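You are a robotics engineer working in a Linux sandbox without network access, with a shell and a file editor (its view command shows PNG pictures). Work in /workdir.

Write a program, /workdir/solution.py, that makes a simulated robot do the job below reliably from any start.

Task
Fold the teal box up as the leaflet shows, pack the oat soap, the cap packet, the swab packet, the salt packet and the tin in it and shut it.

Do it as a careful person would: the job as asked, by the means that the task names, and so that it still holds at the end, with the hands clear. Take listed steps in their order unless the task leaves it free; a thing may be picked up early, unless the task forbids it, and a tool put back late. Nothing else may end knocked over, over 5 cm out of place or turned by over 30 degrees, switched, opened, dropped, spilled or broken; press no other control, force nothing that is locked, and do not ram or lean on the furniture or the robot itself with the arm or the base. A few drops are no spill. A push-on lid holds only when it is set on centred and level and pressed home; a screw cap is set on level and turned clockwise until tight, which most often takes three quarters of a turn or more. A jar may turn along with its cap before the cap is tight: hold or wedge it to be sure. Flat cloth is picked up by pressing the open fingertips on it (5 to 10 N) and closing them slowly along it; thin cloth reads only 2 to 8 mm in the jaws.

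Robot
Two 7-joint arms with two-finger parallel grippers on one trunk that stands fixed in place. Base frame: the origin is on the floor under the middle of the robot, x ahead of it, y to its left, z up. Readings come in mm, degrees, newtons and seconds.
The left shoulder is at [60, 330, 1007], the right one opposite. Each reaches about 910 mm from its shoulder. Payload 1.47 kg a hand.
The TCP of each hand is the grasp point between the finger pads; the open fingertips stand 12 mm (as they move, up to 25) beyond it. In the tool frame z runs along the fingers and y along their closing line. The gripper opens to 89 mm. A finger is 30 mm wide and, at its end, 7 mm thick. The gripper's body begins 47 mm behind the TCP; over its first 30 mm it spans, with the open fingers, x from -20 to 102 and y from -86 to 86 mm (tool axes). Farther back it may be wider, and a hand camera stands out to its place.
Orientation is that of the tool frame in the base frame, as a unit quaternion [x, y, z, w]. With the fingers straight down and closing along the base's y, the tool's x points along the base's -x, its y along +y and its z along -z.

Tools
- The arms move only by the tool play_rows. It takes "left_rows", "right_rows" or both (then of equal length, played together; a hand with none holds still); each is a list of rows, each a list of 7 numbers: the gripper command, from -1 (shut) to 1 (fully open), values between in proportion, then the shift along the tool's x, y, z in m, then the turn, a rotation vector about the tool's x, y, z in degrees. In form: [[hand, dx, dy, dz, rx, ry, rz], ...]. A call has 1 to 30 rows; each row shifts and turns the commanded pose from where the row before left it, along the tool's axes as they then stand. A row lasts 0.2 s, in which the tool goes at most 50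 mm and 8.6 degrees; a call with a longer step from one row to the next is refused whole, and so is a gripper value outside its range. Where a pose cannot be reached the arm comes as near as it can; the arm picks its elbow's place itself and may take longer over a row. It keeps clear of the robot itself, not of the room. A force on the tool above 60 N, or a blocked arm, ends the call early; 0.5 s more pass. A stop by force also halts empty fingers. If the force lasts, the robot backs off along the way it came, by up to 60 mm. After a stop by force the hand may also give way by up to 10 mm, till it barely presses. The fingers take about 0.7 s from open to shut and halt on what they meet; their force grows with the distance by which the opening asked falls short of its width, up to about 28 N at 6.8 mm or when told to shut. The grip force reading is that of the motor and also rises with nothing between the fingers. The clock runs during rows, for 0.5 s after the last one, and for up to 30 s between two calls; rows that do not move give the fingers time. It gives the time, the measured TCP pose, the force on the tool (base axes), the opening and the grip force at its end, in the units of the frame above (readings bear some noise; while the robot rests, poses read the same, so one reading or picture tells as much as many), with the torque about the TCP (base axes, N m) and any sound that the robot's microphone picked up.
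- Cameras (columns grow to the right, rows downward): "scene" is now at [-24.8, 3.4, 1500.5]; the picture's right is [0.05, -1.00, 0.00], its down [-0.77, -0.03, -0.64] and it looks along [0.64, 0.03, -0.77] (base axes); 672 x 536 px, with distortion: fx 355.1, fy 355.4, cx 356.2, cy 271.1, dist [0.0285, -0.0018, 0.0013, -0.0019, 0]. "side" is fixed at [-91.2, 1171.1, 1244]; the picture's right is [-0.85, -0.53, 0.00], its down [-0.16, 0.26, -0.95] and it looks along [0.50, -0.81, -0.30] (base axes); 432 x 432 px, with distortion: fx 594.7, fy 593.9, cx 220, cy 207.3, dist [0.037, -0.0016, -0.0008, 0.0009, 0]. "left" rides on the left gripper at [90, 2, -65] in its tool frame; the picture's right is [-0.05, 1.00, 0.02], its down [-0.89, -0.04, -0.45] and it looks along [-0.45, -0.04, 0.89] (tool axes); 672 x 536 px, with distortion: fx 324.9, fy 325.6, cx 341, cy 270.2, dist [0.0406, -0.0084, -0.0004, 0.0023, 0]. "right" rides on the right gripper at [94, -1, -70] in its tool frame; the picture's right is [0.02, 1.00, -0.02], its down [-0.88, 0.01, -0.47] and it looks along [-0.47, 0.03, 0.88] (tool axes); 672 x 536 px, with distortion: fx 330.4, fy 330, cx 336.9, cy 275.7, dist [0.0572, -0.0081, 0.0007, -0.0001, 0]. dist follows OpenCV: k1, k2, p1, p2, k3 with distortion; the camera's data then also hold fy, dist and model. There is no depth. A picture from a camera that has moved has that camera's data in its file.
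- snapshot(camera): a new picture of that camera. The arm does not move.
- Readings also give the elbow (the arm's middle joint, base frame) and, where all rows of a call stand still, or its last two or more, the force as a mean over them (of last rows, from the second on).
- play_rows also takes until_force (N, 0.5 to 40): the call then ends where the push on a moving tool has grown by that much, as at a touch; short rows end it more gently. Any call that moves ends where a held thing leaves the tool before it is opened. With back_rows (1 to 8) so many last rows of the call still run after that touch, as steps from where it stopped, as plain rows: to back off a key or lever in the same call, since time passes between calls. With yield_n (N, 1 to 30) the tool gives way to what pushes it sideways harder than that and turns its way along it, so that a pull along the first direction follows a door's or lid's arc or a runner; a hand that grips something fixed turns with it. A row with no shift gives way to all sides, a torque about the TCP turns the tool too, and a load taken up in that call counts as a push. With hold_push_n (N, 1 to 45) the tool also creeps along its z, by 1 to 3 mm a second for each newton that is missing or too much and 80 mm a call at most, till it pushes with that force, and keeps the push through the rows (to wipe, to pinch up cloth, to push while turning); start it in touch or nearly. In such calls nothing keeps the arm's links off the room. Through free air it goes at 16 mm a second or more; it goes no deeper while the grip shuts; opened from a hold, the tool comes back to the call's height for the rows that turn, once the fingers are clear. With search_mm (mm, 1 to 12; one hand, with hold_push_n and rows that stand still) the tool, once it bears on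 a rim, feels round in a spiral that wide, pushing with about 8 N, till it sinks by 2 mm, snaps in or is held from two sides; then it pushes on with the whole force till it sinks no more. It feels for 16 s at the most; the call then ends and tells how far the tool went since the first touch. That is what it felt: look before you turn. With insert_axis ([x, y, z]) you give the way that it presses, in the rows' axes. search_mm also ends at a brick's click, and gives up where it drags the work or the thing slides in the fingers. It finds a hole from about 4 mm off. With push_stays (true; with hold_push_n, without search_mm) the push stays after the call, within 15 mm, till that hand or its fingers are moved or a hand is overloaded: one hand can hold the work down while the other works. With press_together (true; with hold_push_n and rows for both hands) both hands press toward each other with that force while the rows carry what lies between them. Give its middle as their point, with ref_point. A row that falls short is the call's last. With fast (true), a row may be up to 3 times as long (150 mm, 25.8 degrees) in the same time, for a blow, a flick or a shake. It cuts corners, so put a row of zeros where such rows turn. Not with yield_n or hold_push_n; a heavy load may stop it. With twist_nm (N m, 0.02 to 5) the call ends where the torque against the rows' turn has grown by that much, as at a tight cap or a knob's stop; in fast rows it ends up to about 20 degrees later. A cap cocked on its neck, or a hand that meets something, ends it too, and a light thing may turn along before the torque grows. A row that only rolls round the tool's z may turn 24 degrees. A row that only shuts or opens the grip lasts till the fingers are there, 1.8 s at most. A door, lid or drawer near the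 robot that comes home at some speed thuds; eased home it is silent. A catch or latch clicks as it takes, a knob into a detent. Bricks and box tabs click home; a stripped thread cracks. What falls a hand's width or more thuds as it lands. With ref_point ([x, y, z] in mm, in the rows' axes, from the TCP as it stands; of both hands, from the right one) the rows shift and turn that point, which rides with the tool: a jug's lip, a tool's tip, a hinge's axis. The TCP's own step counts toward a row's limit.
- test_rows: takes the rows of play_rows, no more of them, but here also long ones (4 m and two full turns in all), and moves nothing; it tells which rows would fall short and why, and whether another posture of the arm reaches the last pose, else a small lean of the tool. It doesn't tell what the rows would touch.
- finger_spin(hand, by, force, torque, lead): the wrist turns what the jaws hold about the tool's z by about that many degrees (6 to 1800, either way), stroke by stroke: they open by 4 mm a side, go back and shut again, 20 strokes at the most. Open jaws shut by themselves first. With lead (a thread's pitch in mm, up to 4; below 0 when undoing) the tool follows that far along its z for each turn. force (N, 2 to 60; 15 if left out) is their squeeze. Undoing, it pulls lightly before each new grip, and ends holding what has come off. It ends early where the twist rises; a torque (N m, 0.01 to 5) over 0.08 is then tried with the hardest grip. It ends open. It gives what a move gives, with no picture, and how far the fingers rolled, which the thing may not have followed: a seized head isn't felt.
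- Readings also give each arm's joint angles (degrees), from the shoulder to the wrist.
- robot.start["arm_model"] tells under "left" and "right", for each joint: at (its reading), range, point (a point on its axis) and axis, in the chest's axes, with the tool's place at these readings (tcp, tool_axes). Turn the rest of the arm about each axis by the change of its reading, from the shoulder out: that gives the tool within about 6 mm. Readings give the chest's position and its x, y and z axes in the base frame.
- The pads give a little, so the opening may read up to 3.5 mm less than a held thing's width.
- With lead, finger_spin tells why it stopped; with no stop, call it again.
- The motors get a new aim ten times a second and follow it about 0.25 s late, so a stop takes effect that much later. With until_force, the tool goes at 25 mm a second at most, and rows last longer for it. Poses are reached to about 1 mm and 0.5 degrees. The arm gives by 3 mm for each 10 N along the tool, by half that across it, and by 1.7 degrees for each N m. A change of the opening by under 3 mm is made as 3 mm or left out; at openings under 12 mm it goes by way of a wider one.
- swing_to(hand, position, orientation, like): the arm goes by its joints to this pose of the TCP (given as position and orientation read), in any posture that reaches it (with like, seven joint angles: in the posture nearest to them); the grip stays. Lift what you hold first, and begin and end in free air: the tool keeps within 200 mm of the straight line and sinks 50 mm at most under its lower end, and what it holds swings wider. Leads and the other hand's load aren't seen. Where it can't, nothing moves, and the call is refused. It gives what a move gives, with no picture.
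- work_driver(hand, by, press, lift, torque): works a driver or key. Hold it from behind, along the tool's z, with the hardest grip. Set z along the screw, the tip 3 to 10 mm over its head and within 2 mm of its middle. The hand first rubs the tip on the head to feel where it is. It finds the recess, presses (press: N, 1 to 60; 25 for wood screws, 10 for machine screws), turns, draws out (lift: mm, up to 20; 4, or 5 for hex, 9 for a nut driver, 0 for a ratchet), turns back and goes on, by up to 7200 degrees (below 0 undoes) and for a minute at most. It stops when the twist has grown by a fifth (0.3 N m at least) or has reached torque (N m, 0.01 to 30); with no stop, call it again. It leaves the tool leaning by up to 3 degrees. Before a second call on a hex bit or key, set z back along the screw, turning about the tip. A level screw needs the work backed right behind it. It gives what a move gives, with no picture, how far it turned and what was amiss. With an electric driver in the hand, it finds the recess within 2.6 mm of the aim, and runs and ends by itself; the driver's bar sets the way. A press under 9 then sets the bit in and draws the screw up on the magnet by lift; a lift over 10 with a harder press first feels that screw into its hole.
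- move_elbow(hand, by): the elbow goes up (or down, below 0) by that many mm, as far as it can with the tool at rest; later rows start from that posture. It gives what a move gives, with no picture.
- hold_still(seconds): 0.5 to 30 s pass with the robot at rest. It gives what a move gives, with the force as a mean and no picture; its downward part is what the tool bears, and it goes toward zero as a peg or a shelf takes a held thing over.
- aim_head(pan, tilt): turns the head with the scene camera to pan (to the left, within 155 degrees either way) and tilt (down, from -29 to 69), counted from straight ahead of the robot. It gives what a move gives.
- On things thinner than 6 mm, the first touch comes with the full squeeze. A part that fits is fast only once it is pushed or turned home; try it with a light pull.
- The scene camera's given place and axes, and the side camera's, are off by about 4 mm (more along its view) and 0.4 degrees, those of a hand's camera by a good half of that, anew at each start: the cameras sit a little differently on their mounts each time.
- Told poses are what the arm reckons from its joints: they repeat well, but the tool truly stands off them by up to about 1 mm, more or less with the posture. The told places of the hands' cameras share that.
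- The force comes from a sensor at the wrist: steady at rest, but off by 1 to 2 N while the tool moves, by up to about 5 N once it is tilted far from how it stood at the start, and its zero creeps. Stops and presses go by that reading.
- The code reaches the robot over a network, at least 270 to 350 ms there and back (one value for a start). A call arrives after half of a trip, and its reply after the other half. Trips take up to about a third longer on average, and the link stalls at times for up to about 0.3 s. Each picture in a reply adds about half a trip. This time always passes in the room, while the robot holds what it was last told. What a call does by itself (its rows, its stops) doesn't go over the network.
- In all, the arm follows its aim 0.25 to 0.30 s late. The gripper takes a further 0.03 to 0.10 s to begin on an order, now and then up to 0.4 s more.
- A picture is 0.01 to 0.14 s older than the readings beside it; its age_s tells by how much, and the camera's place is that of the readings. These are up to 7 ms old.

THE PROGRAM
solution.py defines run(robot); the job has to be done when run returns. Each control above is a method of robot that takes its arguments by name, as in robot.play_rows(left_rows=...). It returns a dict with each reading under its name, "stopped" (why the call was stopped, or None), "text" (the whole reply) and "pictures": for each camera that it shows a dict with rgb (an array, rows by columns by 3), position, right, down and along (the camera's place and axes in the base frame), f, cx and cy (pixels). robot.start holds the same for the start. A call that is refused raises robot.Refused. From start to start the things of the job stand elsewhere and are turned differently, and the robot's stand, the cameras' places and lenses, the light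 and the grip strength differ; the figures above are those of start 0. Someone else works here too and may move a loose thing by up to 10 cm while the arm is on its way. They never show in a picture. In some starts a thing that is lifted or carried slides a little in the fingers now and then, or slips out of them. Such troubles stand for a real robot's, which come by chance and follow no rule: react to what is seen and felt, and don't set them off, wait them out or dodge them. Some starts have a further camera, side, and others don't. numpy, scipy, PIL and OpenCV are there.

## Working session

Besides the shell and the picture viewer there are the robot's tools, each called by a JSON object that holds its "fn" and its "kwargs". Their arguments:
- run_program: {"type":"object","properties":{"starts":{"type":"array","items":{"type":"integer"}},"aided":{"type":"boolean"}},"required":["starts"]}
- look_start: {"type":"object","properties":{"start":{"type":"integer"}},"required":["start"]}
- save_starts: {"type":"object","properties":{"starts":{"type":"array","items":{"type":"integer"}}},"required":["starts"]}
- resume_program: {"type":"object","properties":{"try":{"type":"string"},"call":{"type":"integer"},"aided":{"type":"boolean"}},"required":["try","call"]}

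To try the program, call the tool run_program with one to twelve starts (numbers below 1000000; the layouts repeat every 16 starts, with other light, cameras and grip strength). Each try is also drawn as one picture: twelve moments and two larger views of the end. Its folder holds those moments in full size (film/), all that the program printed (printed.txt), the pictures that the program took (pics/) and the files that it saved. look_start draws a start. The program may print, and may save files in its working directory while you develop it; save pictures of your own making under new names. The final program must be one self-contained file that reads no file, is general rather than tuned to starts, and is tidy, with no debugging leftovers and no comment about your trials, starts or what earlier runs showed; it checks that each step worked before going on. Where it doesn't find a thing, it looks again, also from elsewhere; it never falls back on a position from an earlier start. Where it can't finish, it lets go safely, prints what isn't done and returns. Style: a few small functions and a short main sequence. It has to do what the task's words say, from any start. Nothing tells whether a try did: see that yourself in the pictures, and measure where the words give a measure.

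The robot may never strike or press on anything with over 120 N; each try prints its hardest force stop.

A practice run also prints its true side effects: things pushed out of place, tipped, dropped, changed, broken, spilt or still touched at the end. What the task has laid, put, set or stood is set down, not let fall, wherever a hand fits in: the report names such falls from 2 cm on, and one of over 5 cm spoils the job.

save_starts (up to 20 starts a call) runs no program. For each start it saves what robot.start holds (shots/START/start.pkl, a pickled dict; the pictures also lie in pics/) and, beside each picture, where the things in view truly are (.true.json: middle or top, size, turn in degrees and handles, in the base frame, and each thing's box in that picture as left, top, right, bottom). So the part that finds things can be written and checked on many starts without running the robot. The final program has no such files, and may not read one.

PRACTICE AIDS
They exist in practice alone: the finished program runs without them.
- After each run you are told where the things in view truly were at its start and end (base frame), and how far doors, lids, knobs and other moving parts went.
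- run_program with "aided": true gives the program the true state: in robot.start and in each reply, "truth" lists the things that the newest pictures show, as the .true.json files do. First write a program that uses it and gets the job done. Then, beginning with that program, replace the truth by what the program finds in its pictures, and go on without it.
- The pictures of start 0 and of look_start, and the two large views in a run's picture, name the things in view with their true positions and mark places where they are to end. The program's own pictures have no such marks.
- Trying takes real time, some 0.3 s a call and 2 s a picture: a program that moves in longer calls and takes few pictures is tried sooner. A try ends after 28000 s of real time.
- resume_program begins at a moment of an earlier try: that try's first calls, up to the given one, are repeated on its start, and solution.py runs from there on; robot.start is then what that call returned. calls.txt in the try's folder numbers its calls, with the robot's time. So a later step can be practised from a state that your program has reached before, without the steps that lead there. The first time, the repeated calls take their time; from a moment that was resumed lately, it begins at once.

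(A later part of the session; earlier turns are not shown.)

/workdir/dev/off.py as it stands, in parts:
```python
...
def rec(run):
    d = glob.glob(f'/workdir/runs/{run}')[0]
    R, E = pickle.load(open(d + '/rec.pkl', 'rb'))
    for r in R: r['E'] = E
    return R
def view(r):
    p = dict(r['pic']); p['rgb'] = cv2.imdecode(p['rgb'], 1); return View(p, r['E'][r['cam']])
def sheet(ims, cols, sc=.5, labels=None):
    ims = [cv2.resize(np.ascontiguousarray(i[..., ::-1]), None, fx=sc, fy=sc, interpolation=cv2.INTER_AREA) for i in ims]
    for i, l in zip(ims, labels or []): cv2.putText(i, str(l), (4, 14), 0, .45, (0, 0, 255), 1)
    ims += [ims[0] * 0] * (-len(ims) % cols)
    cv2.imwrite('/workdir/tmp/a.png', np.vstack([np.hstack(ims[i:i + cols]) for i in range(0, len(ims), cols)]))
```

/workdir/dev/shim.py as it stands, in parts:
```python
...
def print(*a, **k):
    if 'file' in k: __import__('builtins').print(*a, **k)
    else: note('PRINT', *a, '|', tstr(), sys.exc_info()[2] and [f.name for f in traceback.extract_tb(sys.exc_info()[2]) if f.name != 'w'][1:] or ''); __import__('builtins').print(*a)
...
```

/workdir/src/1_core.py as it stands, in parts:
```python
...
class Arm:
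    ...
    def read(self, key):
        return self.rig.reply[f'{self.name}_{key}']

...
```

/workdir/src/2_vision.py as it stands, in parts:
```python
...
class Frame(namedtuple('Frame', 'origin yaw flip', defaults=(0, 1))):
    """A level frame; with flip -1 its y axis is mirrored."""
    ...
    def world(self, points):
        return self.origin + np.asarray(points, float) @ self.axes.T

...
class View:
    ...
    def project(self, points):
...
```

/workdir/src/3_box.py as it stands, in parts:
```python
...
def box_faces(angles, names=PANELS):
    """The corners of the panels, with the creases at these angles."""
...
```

```bash
cd /workdir && for s in 7 13; do echo "#### $s"; cut -c1-230 runs/070_start$s/log.txt; done
```

```text
#### 7
[1 t1] ===== survey
[24 t52] survey Frame(origin=array([586.8,  94.3, 737.8]), yaw=-5.005195290654732, flip=1) (array([2.2, 1.1, 0.2]), 0.0, 0) Frame(origin=array([372.3,  35.8, 737. ]), yaw=5.5, flip=1)
[24 t52] ===== clear_away cap packet
[28 t67] found cap packet 0.9 [-1.8 -0.7 -9. ] [129.7 403.9  -0.8] -34
[41 t98] found cap packet 0.85 [-2.8 -4.  -9. ] [-52.6 445.8  -0.8] 56
[41 t98] ===== clear_away tin
[47 t109] found tin 0.98 [  0.4  -0.  -10. ] [ -46.5 -264.4   -0.8] -58
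[60 t138] found tin 0.96 [ -0.3  -0.1 -10. ] [   8.7 -535.6   -0.8] -64
[60 t138] ===== clear_away swab packet
[64 t146] found swab packet 0.95 [-1.4  0.4 -8. ] [ 284.2 -163.7   -0.8] 38
[64 t146] ===== clear_away oat soap
[70 t159] found oat soap 0.82 [ -0.8  -2.1 -10. ] [-190.2  319.2   -0.8] -37
[83 t187] found oat soap 0.81 [  0.5  -0.2 -10. ] [-220.8  386.7   -0.8] -37
[83 t187] ===== clear_away salt packet
[89 t200] found salt packet 0.91 [  1.   -0.6 -10. ] [ 135.  -335.3   -0.8] -13
[102 t233] found salt packet 0.95 [  0.2   0.5 -10. ] [ 138.2 -564.8   -0.8] -13
[102 t233] ===== look_over box
[109 t242] locate 0.0 809 [1.6 0.5] 0.5 err [0.7 0.6 0.2] -0.5 0
[109 t242] ===== fold_up near side
[118 t258] locate 0.03 671 [0.2 0.6] 0.0 err [ 0.4 -0.   0.2] -0.5 0
[133 t286] locate 0.03 391 [1.  0.1] 0.2 err [2.4 0.1 0.2] 0.3 0
[140 t306] measure near side 91.5 | nS=89 nFE=-19 nBE=-19
[140 t306] ===== draw_near near side
[150 t320] locate 0.0 832 [-0.8 -2.4] 0.5 err [1.3 1.3 0.2] -0.2 0
[166 t355] locate 0.0 847 [-1.7  1. ] 0.4 err [2.  0.4 0.2] 0.1 0
[166 t355] ===== fold_up far side
[175 t374] locate 0.23 509 [ 0.  -2.2] 0.4 err [2.  2.6 0.2] -0.2 0
[175 t374] PRINT A step went wrong: the box is not as expected. | nS=85 nFE=-19 nBE=-19 ['fold_up', 'pin', 'locate']
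[191 t401] locate 0.0 738 [0.1 4. ] -0.0 err [1.3 1.1 0.2] 0.2 0
[191 t401] measure far side 0.0 | nS=81 nFE=-19
[194 t401] locate 0.0 739 [0.1 0. ] 0.0 err [1.3 1.1 0.2] 0.1 0
[203 t421] locate 0.24 504 [-0.4 -2. ] 0.4 err [1.7 3.  0.2] -0.2 0
[203 t421] PRINT A step went wrong: the box is not as expected. | nS=81 nFE=-19 nBE=-19 ['fold_up', 'pin', 'locate']
[219 t450] locate 0.0 745 [3.4 2.7] 0.2 err [1.8 1.  0.2] -0.0 0
[219 t450] measure far side 0.0 | nS=81 nFE=-19
[222 t450] locate 0.0 743 [ 0. -0.] -0.0 err [1.8 1.  0.2] -0.0 0
[231 t472] locate 0.27 510 [-0.3 -2.4] 0.4 err [2.1 2.3 0.2] -0.4 0
[231 t472] PRINT A step went wrong: the box is not as expected. | nS=81 nFE=-19 nBE=-19 ['fold_up', 'pin', 'locate']
[247 t500] locate 0.0 742 [1.7 2.2] 0.1 err [1.5 0.6 0.2] -0.2 0
[247 t500] measure far side 0.0 | nS=81 nFE=-19
[250 t500] locate 0.0 748 [-0. -0.] 0.0 err [1.5 0.7 0.2] -0.2 0
[259 t521] locate 0.24 505 [-0.1 -2.1] 0.3 err [1.6 2.8 0.2] -0.5 0
[259 t521] PRINT A step went wrong: the box is not as expected. | nS=81 nFE=-19 nBE=-19 ['fold_up', 'pin', 'locate']
[275 t549] locate 0.0 756 [-0.5  1.5] 0.1 err [1.6 0.5 0.2] -0.3 0
[275 t549] measure far side 0.0 | nS=81 nFE=-19
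[278 t549] locate 0.0 757 [0. 0.] 0.0 err [1.6 0.5 0.2] -0.3 0
[287 t572] locate 0.24 516 [-0.1 -2.2] 0.3 err [1.7 2.7 0.2] -0.6 0
[287 t572] PRINT A step went wrong: the box is not as expected. | nS=81 nFE=-19 nBE=-19 ['fold_up', 'pin', 'locate']
[287 t572] PRINT Not done: fold up the far side, fold in the near front ear, fold in the far front ear, fold in the near back ear, fold in the far back ear, square up the far side, square up the near side, wedge up the inner wall,
[296 t591] END nS=81 nFE=-19 nBE=-19
#### 13
[1 t1] ===== survey
[25 t53] survey Frame(origin=array([440.2,   8.6, 739.3]), yaw=14.508303637385184, flip=1) (array([ 0.6,  0.5, -0.3]), -0.5, 0) Frame(origin=array([282.8,  -9.9, 738.5]), yaw=-2.0, flip=1)
[25 t53] ===== clear_away cap packet
[29 t68] found cap packet 0.83 [ 0.8 -0.5 -8.5] [-153.1 -298.2   -0.8] -27
[42 t96] found cap packet 0.83 [ 0.2 -1.5 -8.5] [-191.9 -414.2   -0.8] -27
[42 t96] ===== clear_away tin
[48 t110] found tin 0.99 [ -0.2   0.1 -11.5] [ 15.3 296.1  -0.8] -66
[61 t138] found tin 0.99 [ 0.2 -0.2 -9.5] [ 52.2 441.2  -0.8] -30
[61 t138] ===== clear_away swab packet
[67 t150] found swab packet 0.89 [-0.1  0.1 -7.5] [  91.4 -299.9   -0.8] -99
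[80 t184] found swab packet 0.88 [ 0.5 -0.7 -7.5] [ -44.3 -479.4   -0.8] -99
[80 t184] ===== clear_away oat soap
[84 t191] found oat soap 0.88 [ 1.2 -1.1 -9.5] [ -42.2 -350.3   -0.8] 27
[97 t220] found oat soap 0.89 [ 0.8 -0.5 -9.5] [-149.  -510.    -0.8] 27
[97 t220] ===== clear_away salt packet
[103 t233] found salt packet 0.89 [ 1.  -0.8 -9.5] [170.4 343.9  -0.8] -57
[116 t260] found salt packet 0.85 [ 1.5 -0.2 -9.5] [217.1 402.7  -0.8] -57
[116 t260] ===== look_over box
[123 t269] locate 0.0 790 [-0.   0.3] -0.0 err [ 0.6  0.2 -0.3] -0.5 0
[123 t269] ===== fold_up far side
[131 t286] locate 0.0 529 [ 0.2 -0.7] 0.1 err [ 0.4  0.9 -0.3] -0.6 0
[150 t319] locate 0.01 453 [-0.6 -0.6] -0.5 err [-1.2  1.  -0.3] -0.1 0
[157 t339] measure far side 102.0 | fS=87 fFE=-12 fBE=-12
[157 t339] ===== draw_near far side
[167 t357] locate 0.03 808 [-1.2  0.1] -0.4 err [ 1.   0.6 -0.3] 0.3 0
[183 t392] locate 0.04 825 [-0.2 -0.1] 0.1 err [ 0.1  0.2 -0.3] -0.1 0
[183 t392] ===== fold_up near side
[192 t408] locate 0.16 617 [ 0.8 -1.1] -0.0 err [ 0.3  1.3 -0.3] -0.1 0
[215 t444] locate 0.15 280 [ 4.6 -0. ] 1.4 err [-0.2  1.5 -0.3] -0.5 0
[222 t465] measure near side 90.0 | fS=86 fFE=-12 fBE=-12 nS=90 nFE=-25 nBE=-25
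[222 t465] ===== fold_in near front ear
[231 t490] measure near front ear 90.0 | fS=86 fFE=-12 fBE=-12 nS=82 nFE=87 nBE=-25
[231 t490] ===== fold_in far front ear
[240 t512] measure far front ear 105.0 | fS=75 fFE=85 fBE=-12 nS=82 nFE=87 nBE=-25
[240 t512] ===== fold_in near back ear
[250 t529] locate 0.19 610 [-2.2  1. ] 0.3 err [-0.   0.5 -0.3] 0.3 0
[250 t529] PRINT A step went wrong: the box is not as expected. | fS=75 fFE=85 fBE=-12 nS=82 nFE=87 ['fold_in', 'pin', 'locate']
[266 t557] locate 0.2 672 [-5.2  3.2] 0.1 err [ 0.2 -0.  -0.3] 0.4 0
[266 t557] measure near side 82.5 | fS=75 fFE=85 nFE=87
[266 t557] measure near back ear -25.5 | fS=75 fFE=85 nFE=87
[269 t557] locate 0.2 806 [0.3 0.1] 0.0 err [-0.1 -0.1 -0.3] 0.4 0
[278 t576] locate 0.18 650 [0.1 0.2] -0.0 err [-0.2 -0.3 -0.3] 0.4 0
[278 t576] PRINT A step went wrong: the box is not as expected. | fS=75 fFE=85 nS=82 nFE=87 nBE=-25 ['fold_in', 'pin', 'locate']
[294 t604] locate 0.19 797 [-5.6  3.2] -0.7 err [-0.4 -0.  -0.3] 0.2 0
[294 t604] measure near side 82.5 | fFE=85 nFE=87
[294 t604] measure near back ear -25.5 | fFE=85 nFE=87
[297 t604] locate 0.19 806 [ 0. -0.] 0.0 err [-0.4  0.  -0.3] 0.2 0
[306 t622] locate 0.18 671 [-0.2  0.3] -0.1 err [ 0.8 -0.2 -0.3] 0.3 0
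[306 t622] PRINT A step went wrong: the box is not as expected. | fS=75 fFE=85 nS=82 nFE=87 nBE=-25 ['fold_in', 'pin', 'locate']
[322 t650] locate 0.2 782 [-0.8  3.8] -0.8 err [-0.3  0.3 -0.3] -0.1 0
[322 t650] measure near side 82.5 | fFE=85 nFE=87
[322 t650] measure near back ear -25.5 | fFE=85 nFE=87
[325 t650] locate 0.2 777 [-0.  0.] -0.0 err [-0.3  0.3 -0.3] -0.1 0
[334 t670] locate 0.19 670 [0.3 0.4] 0.0 err [-0.5 -0.1 -0.3] -0.1 0
[334 t670] PRINT A step went wrong: the box is not as expected. | fS=75 fFE=85 nS=82 nFE=87 nBE=-25 ['fold_in', 'pin', 'locate']
[350 t699] locate 0.2 798 [-1.7 -1.7] -0.8 err [-0.3  0.8 -0.3] -0.3 0
[350 t699] measure near side 82.5 | fS=75 fFE=85 nS=82 nFE=87
[350 t699] measure near back ear -25.5 | fS=75 fFE=85 nS=82 nFE=87
[353 t699] locate 0.2 804 [-0. -0.] -0.0 err [-0.2  0.8 -0.3] -0.3 0
[362 t718] locate 0.2 651 [-0.2  0.6] -0.0 err [ 1.   0.3 -0.3] -0.2 0
[362 t718] PRINT A step went wrong: the box is not as expected. | fS=75 fFE=85 nS=82 nFE=87 nBE=-25 ['fold_in', 'pin', 'locate']
[362 t718] PRINT Not done: fold in the near back ear, fold in the far back ear, square up the far side, square up the near side, wedge up the inner wall, crease the wall top, roll over the inner wall, fold up the far wing, fold up
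[371 t737] END fS=75 fFE=85 fBE=-12 nS=82 nFE=87 nBE=-25
```

```bash
cd /workdir && cat dev/off.py dev/res.py dev/det.sh build.sh
```

```text
import glob, pickle, time, json, sys
for f in sorted(glob.glob('/workdir/src/*.py')): exec(compile(open(f).read(), f, 'exec'))
np.set_printoptions(suppress=True, precision=1, linewidth=200)
NAMES=('oat soap', 'cap packet', 'swab packet', 'salt packet', 'tin')
def survey(n):
    D = pickle.load(open(f'/workdir/data/s{n}.pkl', 'rb'))
    M = {c: np.zeros(7) for c in ('left', 'right', 'scene')}
    for d in D: d['view'] = View(d['pic'], M[d['cam']])
    return D, M, D[0]['truth']
def true_frame(T):
    ax=[]; 
    for k,t in T.items():
        if 'axis' in t: ax.append(nearest(bearing(t['axis']),T['teal box']['yaw'],90))
    P={'lid':(0,223.5),'lid flap':(0,329.9),'back wall':(0,113),'front wall':(0,-115.3),'wall top':(0,-144.7),'inner wall':(0,-173.3),'left side':(-110,-1.1),'right side':(110,-1.1)}
    A=np.array([P[k] for k in P if 'teal box '+k in T]); B=np.array([T['teal box '+k]['centre'][:2] for k in P if 'teal box '+k in T])
    a=(A-A.mean(0))@[1,1j]; b=(B-B.mean(0))@[1,1j]; yaw=np.degrees(np.angle((b*a.conj()).sum()))
    o=B.mean(0)-spin(UP,yaw).apply([*A.mean(0),0])[:2]
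    z=(T['teal box']['centre'][2]+sum(T['teal box']['foot_top_z']))/3
    return Frame(vec(*o,z),nearest(yaw,0,180),1 if abs(yaw)<90 else -1)

def calibrated(n):
    D,M,T=survey(n); C=pickle.load(open('/workdir/data/cal.pkl','rb'))
    for k in M: M[k][:]=C[n][1][k]
    return D,T,Frame(*C[n][0])

def rec(run):
    d = glob.glob(f'/workdir/runs/{run}')[0]
    R, E = pickle.load(open(d + '/rec.pkl', 'rb'))
    for r in R: r['E'] = E
    return R
def view(r):
    p = dict(r['pic']); p['rgb'] = cv2.imdecode(p['rgb'], 1); return View(p, r['E'][r['cam']])
def sheet(ims, cols, sc=.5, labels=None):
    ims = [cv2.resize(np.ascontiguousarray(i[..., ::-1]), None, fx=sc, fy=sc, interpolation=cv2.INTER_AREA) for i in ims]
    for i, l in zip(ims, labels or []): cv2.putText(i, str(l), (4, 14), 0, .45, (0, 0, 255), 1)
    ims += [ims[0] * 0] * (-len(ims) % cols)
    cv2.imwrite('/workdir/tmp/a.png', np.vstack([np.hstack(ims[i:i + cols]) for i in range(0, len(ims), cols)]))
# res.py RUN CALL codefile : solution.py = src + shim + stub that goes on from that call
import sys,pickle,glob,subprocess,numpy as np
run,call,code=sys.argv[1],int(sys.argv[2]),open(sys.argv[3]).read()
R,E=pickle.load(open(f'/workdir/runs/{run}/rec.pkl','rb'))[:2]
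ok=[r for r in R if r['box']]
r=([r for r in ok if r['n']>call] or ok[-1:])[0]
b=([x for x in ok if x['n']<=call] or [r])[-1]
def lit(x):
    if isinstance(x,np.ndarray): return f'np.array({x.tolist()})'
    if isinstance(x,dict): return '{'+', '.join(f'{k!r}: {lit(v)}' for k,v in x.items())+'}'
    if isinstance(x,(tuple,list)): return '('+''.join(lit(v)+', ' for v in x)+')'
    return repr(x.item() if isinstance(x,np.generic) else x)
subprocess.run(['/workdir/build.sh','dev'])
s=r.get('site')
open('/workdir/solution.py','a').write(f'''
def run(robot):
    G['spy'] = robot = Spy(robot); robot.n = {call}; G['rig'] = rig = Rig(robot)
    for k, v in {lit(E)}.items(): rig.camera_errors[k][:] = v
    G['box'] = box = Box(rig, {f"Site(Frame(*{lit(s[0])}), {lit(s[1])}, Frame(*{lit(s[2])}), Frame(*{lit(s[3])}), {lit(s[4])})" if s else None}, Frame(*{lit(r['box'][0])})); box.angles.update({lit(b['box'][1])})
    def go_on(first, last=None):
        P = plan(box); N = [f'{f.__name__} {n}' for f, n in P]
        for step, name in P[N.index(first):last and N.index(last) + 1]: persist(robot, partial(step, box, name), partial(box.search, name))
    for arm in rig.arms:
        if arm.gap < 15: arm.gap = 0
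        if np.linalg.norm(arm.force()) > 3: arm.tcp = arm.tcp - arm.give(arm.force())
    try:
'''+''.join('        '+l+'\n' for l in code.strip().split('\n'))+'''    except Exception: note(traceback.format_exc()[-700:], tstr())
    finish()
''')
#!/bin/bash
# det.sh run from to [keep-regex]
awk -v a=$2 -v b=$3 '$1+0>=a && $1+0<=b' /workdir/runs/$1/detail.txt | python3 -c "
import sys,re
for l in sys.stdin:
    l=re.sub(r'\b([fn]?[A-Z]+)=(\S+) ',lambda m: m.group(0) if re.fullmatch('${4:-.*}',m.group(1)) else '',l)
    l=re.sub(r' t\d+ \w+/',' ',l).replace('(array(','').replace('),','')
    if not '$5': l=re.sub(r'q\[.*?\]','',l)
    print(' '.join(l.split())[:230])"
#!/bin/bash
# build.sh [dev]
cd /workdir; cat src/*.py ${1:+dev/shim.py} > solution.py; python3 -m py_compile solution.py && wc -l solution.py
```

```bash
cd /workdir && for s in 10 6; do echo "#### $s"; sed -n '/look_over/,$p' runs/070_start$s/log.txt | cut -c1-210 | head -95; done
```

```text
#### 10
[100 t226] ===== look_over box
[107 t237] locate 0.0 633 [1.1 0.4] 0.9 err [-1.3 -0.9 -0.9] -0.2 0
[107 t237] ===== fold_up near side
[117 t260] locate 0.05 481 [-0.9 -1.6] -0.8 err [-0.4  0.7 -0.9] 0.6 0
[132 t289] locate 0.06 342 [-0.1  1.1] -0.2 err [ 0.4  0.3 -0.9] 0.8 0
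[139 t309] measure near side 94.5 | nS=90 nFE=-23 nBE=-23
[139 t309] ===== draw_near near side
[149 t326] locate 0.0 684 [0.3 0.6] 0.8 err [-0.6 -1.1 -0.9] -0.0 0
[165 t367] locate 0.0 742 [-2.  -2.1] 0.3 err [-0.1 -0.4 -0.9] -0.3 0
[165 t367] ===== fold_up far side
[174 t386] locate 0.06 494 [ 0.5 -0.8] 0.2 err [-0.6  0.4 -0.9] -0.5 0
[191 t418] locate 0.02 435 [-2.6 -0. ] -0.7 err [ 1.1  0.4 -0.9] 0.2 0
[198 t438] measure far side 96.0 | fS=88 fFE=-15 fBE=-15 nS=85 nFE=-23 nBE=-23
[198 t438] ===== fold_in near front ear
[208 t468] measure near front ear 97.5 | fS=88 fFE=-15 fBE=-15 nS=85 nFE=93 nBE=-23
[208 t468] ===== fold_in far front ear
[217 t491] measure far front ear 91.5 | fS=78 fFE=82 fBE=-15 nS=84 nFE=93 nBE=-23
[217 t491] ===== fold_in near back ear
[227 t508] locate 0.02 576 [1.3 0.8] 0.7 err [ 0.8 -0.3 -0.9] -0.5 0
[236 t533] measure near back ear 102.0 | fS=78 fFE=82 nS=84 nFE=93 nBE=97
[236 t533] ===== fold_in far back ear
[245 t556] measure far back ear 103.5 | fS=83 fFE=82 fBE=94 nS=84 nFE=93 nBE=97
[245 t556] ===== square_up far side
[253 t571] measure far side 88.5 | fS=89 fFE=82 fBE=94 nS=84 nFE=93 nBE=97
[253 t571] ===== square_up near side
[261 t585] measure near side 87.0 | fS=89 fFE=82 fBE=94 nS=91 nFE=93 nBE=97
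[261 t585] ===== wedge_up inner wall
[272 t604] locate 0.07 527 [ 1.6 -0.3] 0.4 err [-2.   0.9 -0.9] 0.1 0
[293 t650] measure front wall 45.0 | fS=85 fFE=83 fBE=94 FW=45 IW=28 nS=91 nFE=93 nBE=97
[293 t650] ===== crease wall top
[308 t691] measure front wall 52.5 | fS=89 fFE=87 fBE=94 FW=52 WT=52 IW=26 nS=91 nFE=93 nBE=97
[308 t691] ===== roll_over inner wall
[323 t748]   !! ['press_home', 'bear'] heard: click, click
[329 t756] measure front wall 91.5 | fS=89 fBE=94 FW=90 WT=89 IW=90 nS=91 nFE=90 nBE=97
[331 t763] ===== fold_up far wing
[343 t788] locate 0.07 481 [-1.1  0.5] 0.3 err [ 0.1  0.5 -0.9] -0.2 0
[364 t823] locate 0.14 423 [ 0.5 -0.3] -0.3 err [-1.5  0.7 -0.9] 0.1 0
[371 t843] measure far wing 96.0 | fS=89 fBE=94 fW=92 nS=91 nBE=97
[371 t843] ===== fold_up near wing
[382 t866] locate 0.27 654 [-3.7  1.3] -0.0 err [ 2.2 -0.6 -0.9] 0.1 0
[382 t866] PRINT A step went wrong: the box is not as expected. | fS=89 fBE=94 fW=92 nS=91 nBE=97 ['fold_up', 'pin', 'locate']
[397 t896] locate 0.0 842 [-0.3 -2.8] -0.5 err [-1.3 -0.3 -0.9] 0.7 0
[397 t896] measure back wall 0.0 | fS=89 fFE=90 FW=90 WT=89 IW=90 fW=86 nFE=90
[397 t896] measure lid 0.0 | fS=89 fFE=90 FW=90 WT=89 IW=90 fW=86 nFE=90
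[397 t896] measure near wing 3.0 | fS=89 fFE=90 FW=90 WT=89 IW=90 fW=86 nFE=90
[400 t896] locate 0.0 844 [-0. -0.] -0.0 err [-1.3 -0.2 -0.9] 0.7 0
[409 t919] locate 0.28 599 [-2.1  0.5] 0.7 err [ 0.8 -0.7 -0.9] -0.0 0
[409 t919] PRINT A step went wrong: the box is not as expected. | fS=89 fBE=94 fW=86 nS=91 nBE=97 ['fold_up', 'pin', 'locate']
[424 t947] locate 0.0 767 [-0.7 -2.9] 0.5 err [-0.9 -0.1 -0.9] 0.2 0
[424 t947] measure back wall 0.0 | fFE=90 FW=90 WT=89 IW=90 fW=83 nS=91 nFE=90
[424 t947] measure lid -1.5 | fFE=90 FW=90 WT=89 IW=90 fW=83 nS=91 nFE=90
[424 t947] measure near wing 4.5 | fFE=90 FW=90 WT=89 IW=90 fW=83 nS=91 nFE=90
[427 t947] locate 0.0 722 [0.  0.1] -0.0 err [-0.9 -0.2 -0.9] 0.2 0
[436 t970] locate 0.3 509 [-0.5 -0.7] 0.1 err [-0.4  0.4 -0.9] 0.1 0
[436 t970] PRINT A step went wrong: the box is not as expected. | fS=89 fBE=94 fW=83 nS=91 nBE=97 ['fold_up', 'pin', 'locate']
[451 t999] locate 0.0 717 [ 5.1 -2.1] 2.9 err [-0.6  0.1 -0.9] 0.3 0
[451 t999] measure back wall 0.0 | fFE=90 FW=90 WT=89 IW=90 fW=82 nS=91 nFE=90
[451 t999] measure lid -1.5 | fFE=90 FW=90 WT=89 IW=90 fW=82 nS=91 nFE=90
[451 t999] measure near wing 4.5 | fFE=90 FW=90 WT=89 IW=90 fW=82 nS=91 nFE=90
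[454 t999] locate 0.0 716 [-0.  -0.1] -0.0 err [-0.5  0.1 -0.9] 0.3 0
[463 t1021] locate 0.27 511 [-0.3 -0.2] -0.0 err [-0.2  0.4 -0.9] 0.3 0
[463 t1021] PRINT A step went wrong: the box is not as expected. | fS=89 fBE=94 fW=82 nS=91 nBE=97 ['fold_up', 'pin', 'locate']
[478 t1049] locate 0.0 701 [ 5.3 -2. ] 3.1 err [-0.8 -0.1 -0.9] 0.2 0
[478 t1049] measure back wall 0.0 | fFE=90 FW=90 WT=89 IW=90 fW=82 nS=91 nFE=90
[478 t1049] measure lid -1.5 | fFE=90 FW=90 WT=89 IW=90 fW=82 nS=91 nFE=90
[478 t1049] measure near wing 3.0 | fFE=90 FW=90 WT=89 IW=90 fW=82 nS=91 nFE=90
[481 t1049] locate 0.0 711 [-0.  0.] -0.0 err [-0.7 -0.1 -0.9] 0.2 0
[490 t1072] locate 0.27 513 [-0.3 -0.6] -0.1 err [-0.4  0.4 -0.9] 0.3 0
[490 t1072] PRINT A step went wrong: the box is not as expected. | fS=89 fBE=94 fW=82 nS=91 nBE=97 ['fold_up', 'pin', 'locate']
[490 t1072] PRINT Not done: fold up the near wing, fold up the flap, swing up the back wall, pack the cap packet, pack the tin, pack the swab packet, pack the oat soap, pack the salt packet, check on the cap pa
[498 t1091] END fS=89 fBE=94 fW=81 nS=91 nBE=97
#### 6
[89 t198] ===== look_over box
[96 t208] locate 0.0 802 [ 1.2 -0.2] -0.2 err [ 1.1 -0.2  0.6] -0.2 0
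[96 t208] ===== fold_up far side
[106 t232] locate 0.0 438 [-0.6 -0.6] 0.1 err [1.7 0.4 0.6] -0.3 0
[122 t262] locate 0.0 413 [-1.6  1.2] -0.0 err [ 1.1 -0.6  0.6] -0.3 0
[129 t282] measure far side 90.0 | fS=89 fFE=-19 fBE=-19
[129 t282] ===== draw_near far side
[139 t304] locate 0.0 863 [ 0.5 -0.3] -0.1 err [ 1.4 -0.8  0.6] -0.1 0
[155 t337] locate 0.0 836 [-0.8 -1.3] 0.5 err [2.1 1.5 0.6] -0.3 0
[155 t337] ===== fold_up near side
[163 t352] locate 0.03 621 [2.6 0.2] -0.1 err [0.4 0.3 0.6] -0.2 0
[182 t385] locate 0.04 270 [ 1.4 -0.6] 0.1 err [1.  0.9 0.6] -0.2 0
[189 t405] measure near side 93.0 | fS=88 fFE=-19 fBE=-19 nS=91 nFE=-28 nBE=-28
[189 t405] ===== fold_in near front ear
[198 t429] measure near front ear 91.5 | fS=88 fFE=-19 fBE=-19 nS=83 nFE=88 nBE=-28
[198 t429] ===== fold_in far front ear
[207 t452] measure far front ear 91.5 | fS=80 fFE=86 fBE=-19 nS=83 nFE=88 nBE=-28
[207 t452] ===== fold_in near back ear
[218 t470] locate 0.11 612 [-1.4 -0. ] -0.2 err [1.4 1.  0.6] 0.0 0
[227 t495] measure near back ear 102.0 | fS=80 fFE=86 nS=79 nFE=88 nBE=92
[227 t495] ===== fold_in far back ear
[236 t519] measure far back ear 96.0 | fS=76 fFE=86 fBE=89 nS=79 nFE=88 nBE=92
[236 t519] ===== square_up far side
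[244 t534] measure far side 88.5 | fS=90 fFE=86 fBE=89 nS=79 nFE=88 nBE=92
[244 t534] ===== square_up near side
[252 t548] measure near side 90.0 | fS=90 fFE=86 fBE=89 nS=92 nFE=88 nBE=92
[252 t548] ===== wedge_up inner wall
[263 t567] locate 0.01 504 [-1.3  1.1] -0.1 err [0.8 0.9 0.6] 0.1 0
[283 t611] measure front wall 46.5 | fS=88 fFE=86 fBE=89 FW=46 IW=27 nS=90 nFE=88 nBE=92
[283 t611] ===== crease wall top
[297 t646] measure front wall 52.5 | fS=90 fFE=88 fBE=89 FW=52 WT=54 IW=26 nS=91 nFE=89 nBE=92
[297 t646] ===== roll_over inner wall
[309 t693]   !! ['press_home', 'bear'] heard: click, click
[315 t702] measure front wall 91.5 | fS=89 fBE=89 FW=90 WT=87 IW=92 nS=91 nFE=90 nBE=92
[317 t708] ===== fold_up far wing
[328 t730] locate 0.0 437 [-1.2 -1.8] 0.3 err [1.9 1.7 0.6] -0.2 0
[344 t759] locate 0.35 373 [-0.1 -0.2] -0.1 err [2.  2.9 0.6] -0.1 0
[351 t779] measure far wing 100.5 | fS=89 fBE=88 fW=98 nS=91 nBE=92
[351 t779] ===== fold_up near wing
[361 t800] locate 0.03 593 [0.3 0.9] 0.2 err [0.7 1.1 0.6] -0.3 0
[381 t833] locate 0.17 363 [-0.1 -1.1] 0.1 err [0.8 3.1 0.6] -0.4 0
[388 t853] measure near wing 108.0 | fS=89 fBE=88 fW=98 nS=91 nBE=92 nW=98
[388 t853] ===== fold_up flap
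[398 t872] locate 0.0 647 [-0.6  0.7] -0.3 err [1.5 2.4 0.6] -0.1 0
[412 t897] locate 0.0 435 [ 0.  -0.1] 0.0 err [1.4 1.5 0.6] -0.1 0
[418 t910] measure flap 51.0 | fS=89 fBE=88 fW=98 FL=51 nS=91 nBE=92 nW=98
[418 t910] ===== swing_up back wall
[430 t926] locate 0.0 841 [-0.  -0.5] -0.1 err [0.5 2.  0.6] -0.0 0
[451 t989] locate 0.1 744 [-0.7  3.5] 0.1 err [0.2 0.5 0.6] -0.1 0
[451 t989] measure back wall 30.0 | fFE=90 FW=90 WT=87 IW=92 fW=98 FL=51 nFE=90 nW=96
[451 t989] ===== pack cap packet
[457 t1002] found cap packet 0.93 [ 2.   0.3 -9.4] [ 149.  -330.4   -0.8] -44
[470 t1036] found cap packet 1.0 [ -0.2   0.2 -11.4] [-36.3  52.7  -0.8] -89
[473 t1036] locate 0.0 651 [-4.  -1.3] 0.2 err [1.2 1.9 0.6] -0.3 0
[473 t1036] ===== pack tin
[479 t1052] found tin 0.97 [ -1.    0.5 -10.4] [ 20.5 491.   -0.8] -23
[484 t1068]   !! ['shift_thing', 'carry'] heard: thud stopped in row 22 (right hand): the held thing left the tool; the commanded pose is now the measured one
[486 t1073] PRINT A step went wrong: stopped in row 22 (right hand): the held thing left the tool; the commanded pose is now the measured one. | fS=89 fBE=88 BW=31 fW=98 FL=51 nS=91 nBE=92 nW=96 ['pack', 'shift
[496 t1086] locate 0.02 874 [1.2 0.7] -0.2 err [1.8 2.5 0.6] -0.1 0
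[499 t1086] locate 0.02 880 [-0. -0.] -0.0 err [1.9 2.5 0.6] -0.1 0
[518 t1128] found tin 0.69 [-64.6 187.2 -10.4] [-29.9  54.6  -0.8] -2
[521 t1128] locate 0.0 643 [0.8 0.3] 0.2 err [1.1 2.2 0.6] -0.3 0
[540 t1180] found tin 0.97 [ -0.4   0.6 -10.4] [ 35.5 240.   -0.8] -89
[540 t1180] grasp awry 42 5
[553 t1220] found tin 0.97 [ -1.5  -1.3 -10.4] [ 31.3 474.   -0.8] 16
[558 t1237]   !! ['shift_thing', 'carry'] heard: thud stopped in row 24 (right hand): the held thing left the tool; the commanded pose is now the measured one
[560 t1241] PRINT A step went wrong: stopped in row 24 (right hand): the held thing left the tool; the commanded pose is now the measured one. | FW=90 WT=87 IW=92 BW=26 LID=-2 nS=91 nFE=90 nBE=89 nW=96 ['pack',
[570 t1255] locate 0.61 209 [ -2.7 -25.3] 3.4 err [  -5.2 -138.3    0.6] 3.3 0
[573 t1255] locate 0.57 234 [  0.1 -18.2] -0.1 err [  -5.4 -120.     0.6] 3.3 0
[573 t1255] PRINT A step went wrong: the box is not as expected. | fS=89 fBE=88 FW=90 WT=87 IW=92 FL=51 nS=91 nBE=89 ['search', 'locate']
[586 t1281] locate 0.24 627 [4.7 9.3] 0.0 err [-1.7  0.9  0.6] 0.2 0
[589 t1281] locate 0.24 625 [-0.  0.] -0.0 err [-1.6  0.9  0.6] 0.2 0
[595 t1297] found tin 0.97 [ -0.4   0.6 -10.4] [-197.8   55.2   -0.8] -180
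[611 t1340] found tin 1.0 [  0.    0.9 -12.4] [39.4 49.5 -0.8] -132
[614 t1340] locate 0.01 654 [ 1.6 -0.1] -0.1 err [1.8 2.  0.6] 0.4 0
[614 t1340] ===== pack swab packet
[620 t1353] found swab packet 0.99 [ 0.7  0.4 -9.4] [-592.5  213.2   -0.8] -99
[636 t1395] found swab packet 1.0 [ -1.1  -0.3 -11.4] [ -0.7 -27.4  -0.8] -90
[639 t1395] locate 0.04 500 [ 0.7 -0.3] 0.7 err [1.1 2.3 0.6] -0.3 0
[639 t1395] ===== pack oat soap
[643 t1405] found oat soap 0.97 [ -0.3  -0.1 -10.4] [343.7  48.6  -0.8] -159
[656 t1439] found oat soap 0.99 [  1.5   0.7 -12.4] [-49.1 -21.7  -0.8] -90
[659 t1439] locate 0.03 421 [0.9 0.6] -0.3 err [0.2 1.7 0.6] 0.0 0
[659 t1439] ===== pack salt packet
[665 t1455] found salt packet 0.92 [  1.    1.7 -10.4] [-359.   335.6   -0.8] -72
[681 t1500] found salt packet 1.0 [  0.1  -0.3 -12.4] [ 49.9 -27.4  -0.8] -90
[684 t1500] locate 0.02 510 [ 0.5 -2.1] 1.0 err [-0.3  1.9  0.6] -0.0 0
[684 t1500] ===== check_on cap packet
[692 t1516] found cap packet 0.99 [ -0.2   1.2 -11.4] [-34.2  59.8  -0.8] -181
[695 t1516] locate 0.02 556 [2.1 0.3] 0.2 err [-2.4  1.6  0.6] -0.2 0
[695 t1516] ===== check_on tin
[699 t1525] found tin 1.0 [ -0.   -0.2 -12.4] [33.4 50.1 -0.8] -142
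[702 t1525] locate 0.02 635 [-3.4  0. ] -0.6 err [1.1 1.5 0.6] 0.4 0
[702 t1525] ===== check_on swab packet
[706 t1535] found swab packet 1.0 [ -0.1  -0.3 -11.4] [ -1.  -26.8  -0.8] -91
```

```bash
cd /workdir && cat >> dev/off.py <<'E'
def draw(r, frame=None, angles=None):
    v = view(r); im = np.ascontiguousarray(v.picture['rgb']).copy()
    fr = frame or Frame(*r['box'][0])
    for f in box_faces(angles or r['box'][1]): cv2.polylines(im, [np.int32(np.clip(v.project(fr.world(f)), -3000, 3000))], True, (255, 0, 0), 1)
    return im
def show(run, ns, cols=3, sc=.6):
    R = [r for r in rec(run) if r['n'] in ns]
    sheet([draw(r) for r in R], cols, sc, [f"{r['n']} {r['cam']}" for r in R])
E
python3 - <<'E'
exec(open('/workdir/dev/off.py').read())
A=[r for r in rec('070_start7') if r['n'] in (173,174,175)]+[r for r in rec('070_start13') if r['n'] in (155,157,238,240,248,249)]
sheet([draw(r) for r in A],3,.7,[f"{r['n']} {r['cam']}" for r in A])
E
```

```text
(no output)
```

View /workdir/tmp/a.png

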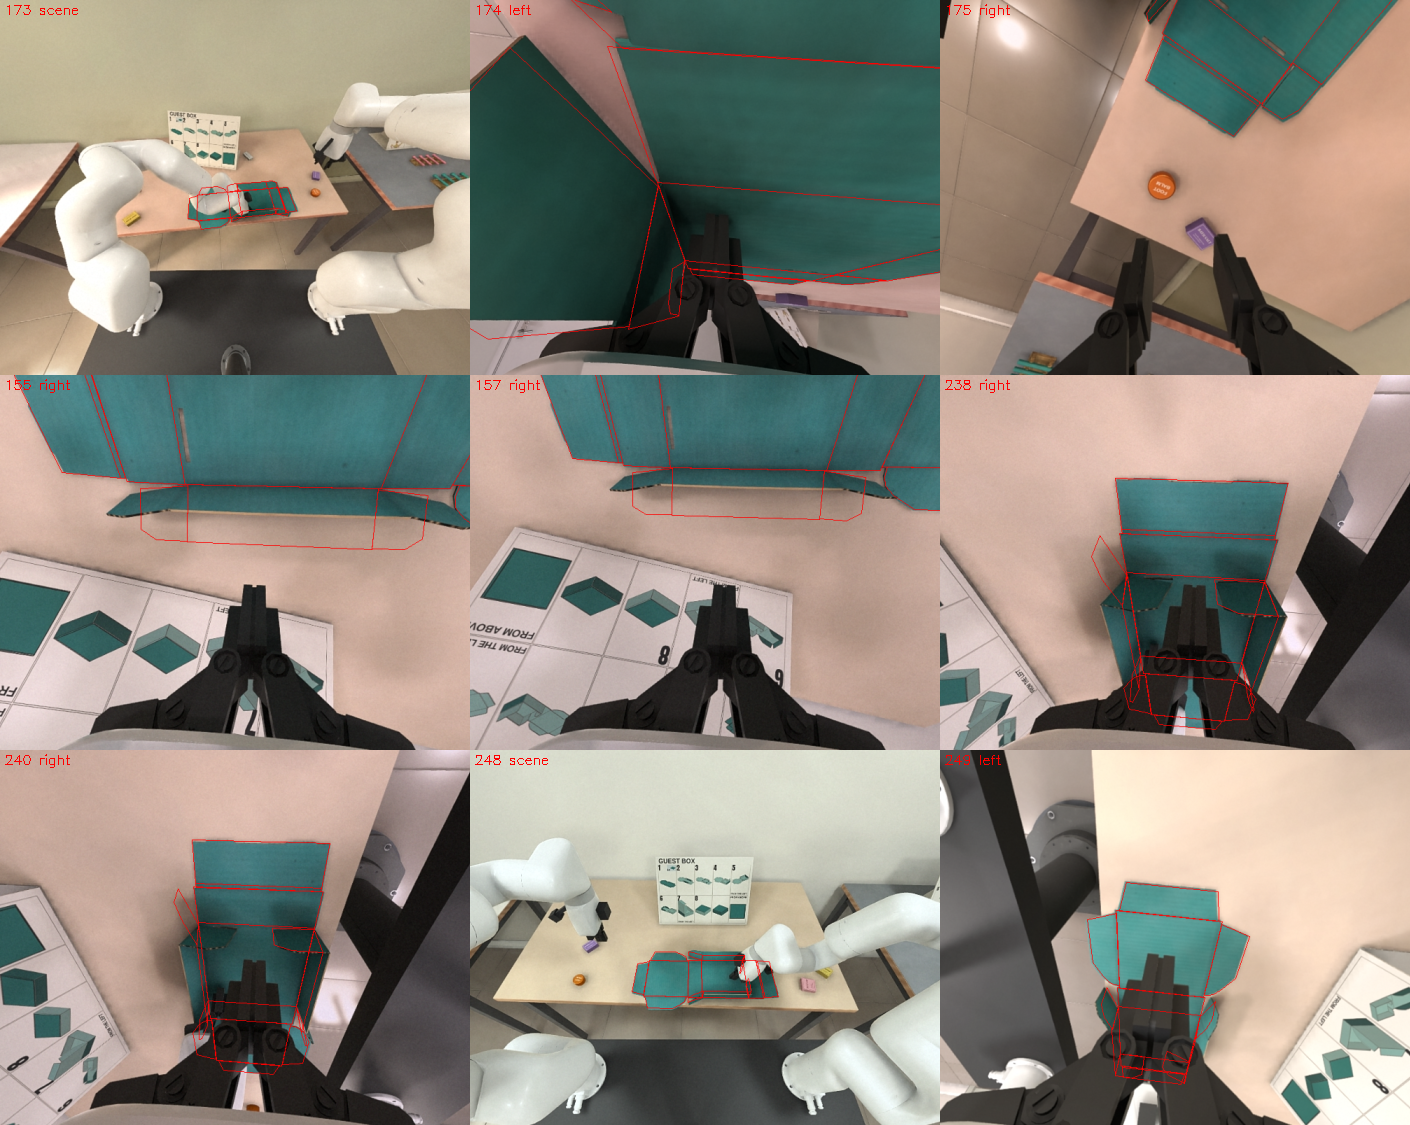

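```bash
cd /workdir && sed -n '/check_on swab/,$p' runs/070_start6/log.txt | cut -c1-190 | head -30; echo; dev/det.sh 070_start6 479 486 'BW|LID'; dev/det.sh 070_start6 540 562 'BW|LID'; grep -E 'locate' runs/070_start0/log.txt | awk '{printf "%s ", $4}'
```

```text
[702 t1525] ===== check_on swab packet
[706 t1535] found swab packet 1.0 [ -0.1  -0.3 -11.4] [ -1.  -26.8  -0.8] -91
[709 t1535] locate 0.08 554 [ 0.2 -0.1] 0.9 err [0.8 1.7 0.6] -0.5 0
[709 t1535] ===== check_on oat soap
[713 t1544] found oat soap 0.99 [  1.4   1.6 -12.4] [-48.  -22.3  -0.8] -88
[716 t1544] locate 0.04 437 [ 1.4 -0.1] -0.4 err [-0.5  1.8  0.6] -0.0 0
[716 t1544] ===== check_on salt packet
[720 t1552] found salt packet 1.0 [  0.1  -0.3 -12.4] [ 49.6 -24.4  -0.8] -91
[723 t1552] locate 0.02 500 [-0.3  0.2] -0.0 err [-0.2  1.6  0.6] -0.0 0
[723 t1552] ===== look_over box
[730 t1565] locate 0.27 595 [1.4 0.3] 0.1 err [-1.6  1.3  0.6] -0.1 0
[730 t1565] PRINT A step went wrong: the box is not as expected. | FW=90 WT=87 IW=92 LID=-2 fW=96 FL=51 nFE=90 nW=98 ['look_over', 'overlook', 'locate']
[744 t1591] locate 0.28 576 [1.2 1.8] 0.5 err [0.7 1.5 0.6] -0.6 0
[747 t1591] locate 0.28 571 [ 0. -0.] -0.0 err [0.7 1.5 0.6] -0.5 0
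[754 t1601] locate 0.25 607 [2.5 0.2] -0.5 err [-1.8  1.3  0.6] -0.0 0
[754 t1601] PRINT A step went wrong: the box is not as expected. | fFE=90 FW=90 WT=87 IW=92 LID=-2 fW=96 FL=51 nW=98 ['look_over', 'overlook', 'locate']
[768 t1628] locate 0.26 592 [3.6 1.9] -0.5 err [-1.7  1.4  0.6] -0.0 0
[771 t1628] locate 0.26 589 [-0. -0.] 0.0 err [-1.7  1.4  0.6] -0.0 0
[778 t1637] locate 0.26 576 [-0.  0.] 0.1 err [-1.7  1.4  0.6] -0.1 0
[778 t1637] PRINT A step went wrong: the box is not as expected. | FW=90 WT=87 IW=92 LID=-2 fW=96 FL=51 nFE=90 nW=98 ['look_over', 'overlook', 'locate']
[792 t1664] locate 0.28 578 [1.2 1.9] 0.5 err [0.7 1.4 0.6] -0.5 0
[795 t1664] locate 0.28 599 [ 0.  -0.1] -0.0 err [0.7 1.5 0.6] -0.5 0
[802 t1673] locate 0.26 610 [2.4 0.2] -0.5 err [-1.7  1.3  0.6] -0.1 0
[802 t1673] PRINT A step went wrong: the box is not as expected. | fFE=90 FW=90 WT=87 IW=92 LID=-2 fW=96 FL=51 nW=98 ['look_over', 'overlook', 'locate']
[816 t1701] locate 0.26 603 [3.7 2.2] -0.5 err [-1.7  1.1  0.6] -0.0 0
[819 t1701] locate 0.26 609 [ 0. -0.] -0.0 err [-1.8  1.1  0.6] 0.0 0
[826 t1710] locate 0.26 573 [-0.2 -0.1] 0.1 err [-1.6  1.2  0.6] -0.1 0
[826 t1710] PRINT A step went wrong: the box is not as expected. | FW=90 WT=87 IW=92 LID=-2 fW=96 FL=51 nFE=90 nW=98 ['look_over', 'overlook', 'locate']
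[826 t1710] PRINT Not done: look over the box, shut the lid | FW=90 WT=87 IW=92 LID=-2 fW=96 FL=51 nFE=90 nW=98 ['persist', 'persist']
[833 t1726] END fS=91 fBE=89 BW=27 LID=-2 fW=96 FL=51 nBE=88 nW=98

480 pick_up R [ 20.3 492.4 57.3] F[-0.5 1.2 0.7] g64 BW=31 [1.2, 1.9, 0.6] -0.3, 0)
482 feel_to R [ 20.1 492.6 2.2] F[-0.5 1.3 0.7] g64 BW=31 [1.2, 1.9, 0.6] -0.3, 0)
483 pick_up R [ 20.1 492.6 2.4] F[-0.4 1.4 0.6] g44 BW=31 [1.2, 1.9, 0.6] -0.3, 0)
484 carry R [ 29.2 269.7 183.7] F[-0.5 1.3 0.5] g38 BW=31 [1.2, 1.9, 0.6] -0.3, 0)
485 set_down R [ 29.1 269.8 183.8] F[-0.7 1.2 0.5] g46 BW=31 [1.2, 1.9, 0.6] -0.3, 0)
486 set_down R [ 29.2 270. 243.7] F[-0.6 1. 0.6] g46 BW=31 [1.2, 1.9, 0.6] -0.3, 0)
541 pick_up R [ 38.6 243.2 58.2] F[-0.5 1. 0.9] g64 BW=26 LID=-2 [-20.5, 20.3, 0.6] -89.3, 0)
543 feel_to R [ 35.1 239.4 3.2] F[-0.6 1. 0.9] g64 BW=26 LID=-2 [-20.5, 20.3, 0.6] -89.3, 0)
544 pick_up R [ 35.1 239.4 3.4] F[-0.3 0.9 1. ] g44 BW=26 LID=-2 [-20.5, 20.3, 0.6] -89.3, 0)
545 carry R [ 33.2 470.8 77.3] F[-0.6 0.9 0.6] g44 [-20.5, 20.3, 0.6] -89.3, 0)
546 set_down R [ 33.4 471. 2.8] F[-0.7 1.2 1.7] g44 [-20.5, 20.3, 0.6] -89.3, 0)
547 set_down R [ 33.4 470.9 2.8] F[-0.3 0.7 0.9] g52 [-20.5, 20.3, 0.6] -89.3, 0)
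548 set_down R [ 33.4 470.7 62.5] F[-0.4 0.9 1. ] g52 [-20.5, 20.3, 0.6] -89.3, 0)
549 rise R [ 33.4 470.8 263.2] F[-0.2 0.6 1. ] g52 [-20.5, 20.3, 0.6] -89.3, 0)
550 settle R [ 26.5 431.4 276.3] F[-1. 3.2 0.4] g52 [-20.5, 20.3, 0.6] -89.3, 0)
552 look_down_at R [ 26.5 431.4 276.4] F[-0.9 3.1 0.3] g88 [-20.5, 20.3, 0.6] -89.3, 0)
554 pick_up R [ 31.4 473.8 57.4] F[-0.2 1.4 1. ] g64 [-20.5, 20.3, 0.6] -89.3, 0)
556 feel_to R [ 31.3 474.5 2.2] F[-0.1 1.1 1. ] g64 [-20.5, 20.3, 0.6] -89.3, 0)
557 pick_up R [ 31.8 474.5 1.8] F[-0.5 1.3 0.9] g44 [-20.5, 20.3, 0.6] -89.3, 0)
558 carry R [ 35.2 205.1 184.2] F[-0.7 1. 0.8] g37 BW=26 LID=-2 [-20.5, 20.3, 0.6] -89.3, 0)
559 set_down R [ 35.2 204.9 184.1] F[-0.5 1.3 0.9] g46 BW=26 LID=-2 [-20.5, 20.3, 0.6] -89.3, 0)
560 set_down R [ 35.8 205.7 244.3] F[-0.5 1.3 0.8] g46 BW=26 LID=-2 [-20.5, 20.3, 0.6] -89.3, 0)
561 settle R [-52.3 681.7 312. ] F[-0.8 0.9 0.6] g46 [-20.5, 20.3, 0.6] -89.3, 0)
0.0 0.05 0.03 0.0 0.0 0.01 0.06 0.01 0.0 0.0 0.04 0.04 0.04 0.0 0.01 0.02 0.0 0.0 0.0 0.0 0.0 0.0 0.0 0.0 0.0 0.0 0.0 0.0 0.08 0.0 
```

```bash
cd /workdir && python3 - <<'E'
exec(open('/workdir/dev/off.py').read())
R=rec('070_start6')
print([(r['n'],r['cam'][0]) for r in R if 485<r['n']<600 or 720<r['n']<760])
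A=[r for r in R if r['n'] in (494,518,540,568,584,595)]+[r for r in R if r['n']>729][:3]
sheet([draw(r) for r in A],3,.7,[f"{r['n']} {r['cam']}" for r in A])
E
```

```text
[(489, 's'), (494, 's'), (495, 'l'), (496, 'r'), (497, 's'), (498, 'l'), (499, 'r'), (505, 'r'), (508, 's'), (512, 'r'), (518, 'l'), (519, 's'), (520, 'l'), (521, 'r'), (523, 'l'), (534, 'l'), (540, 'r'), (542, 'r'), (553, 'r'), (555, 'r'), (563, 's'), (568, 's'), (569, 'l'), (570, 'r'), (571, 's'), (572, 'l'), (573, 'r'), (579, 's'), (584, 's'), (585, 'l'), (586, 'r'), (587, 's'), (588, 'l'), (589, 'r'), (595, 'r'), (597, 'r'), (721, 's'), (722, 'l'), (723, 'r'), (728, 's'), (729, 'l'), (730, 'r'), (737, 's'), (742, 's'), (743, 'l'), (744, 'r'), (745, 's'), (746, 'l'), (747, 'r'), (752, 's'), (753, 'l'), (754, 'r')]
```

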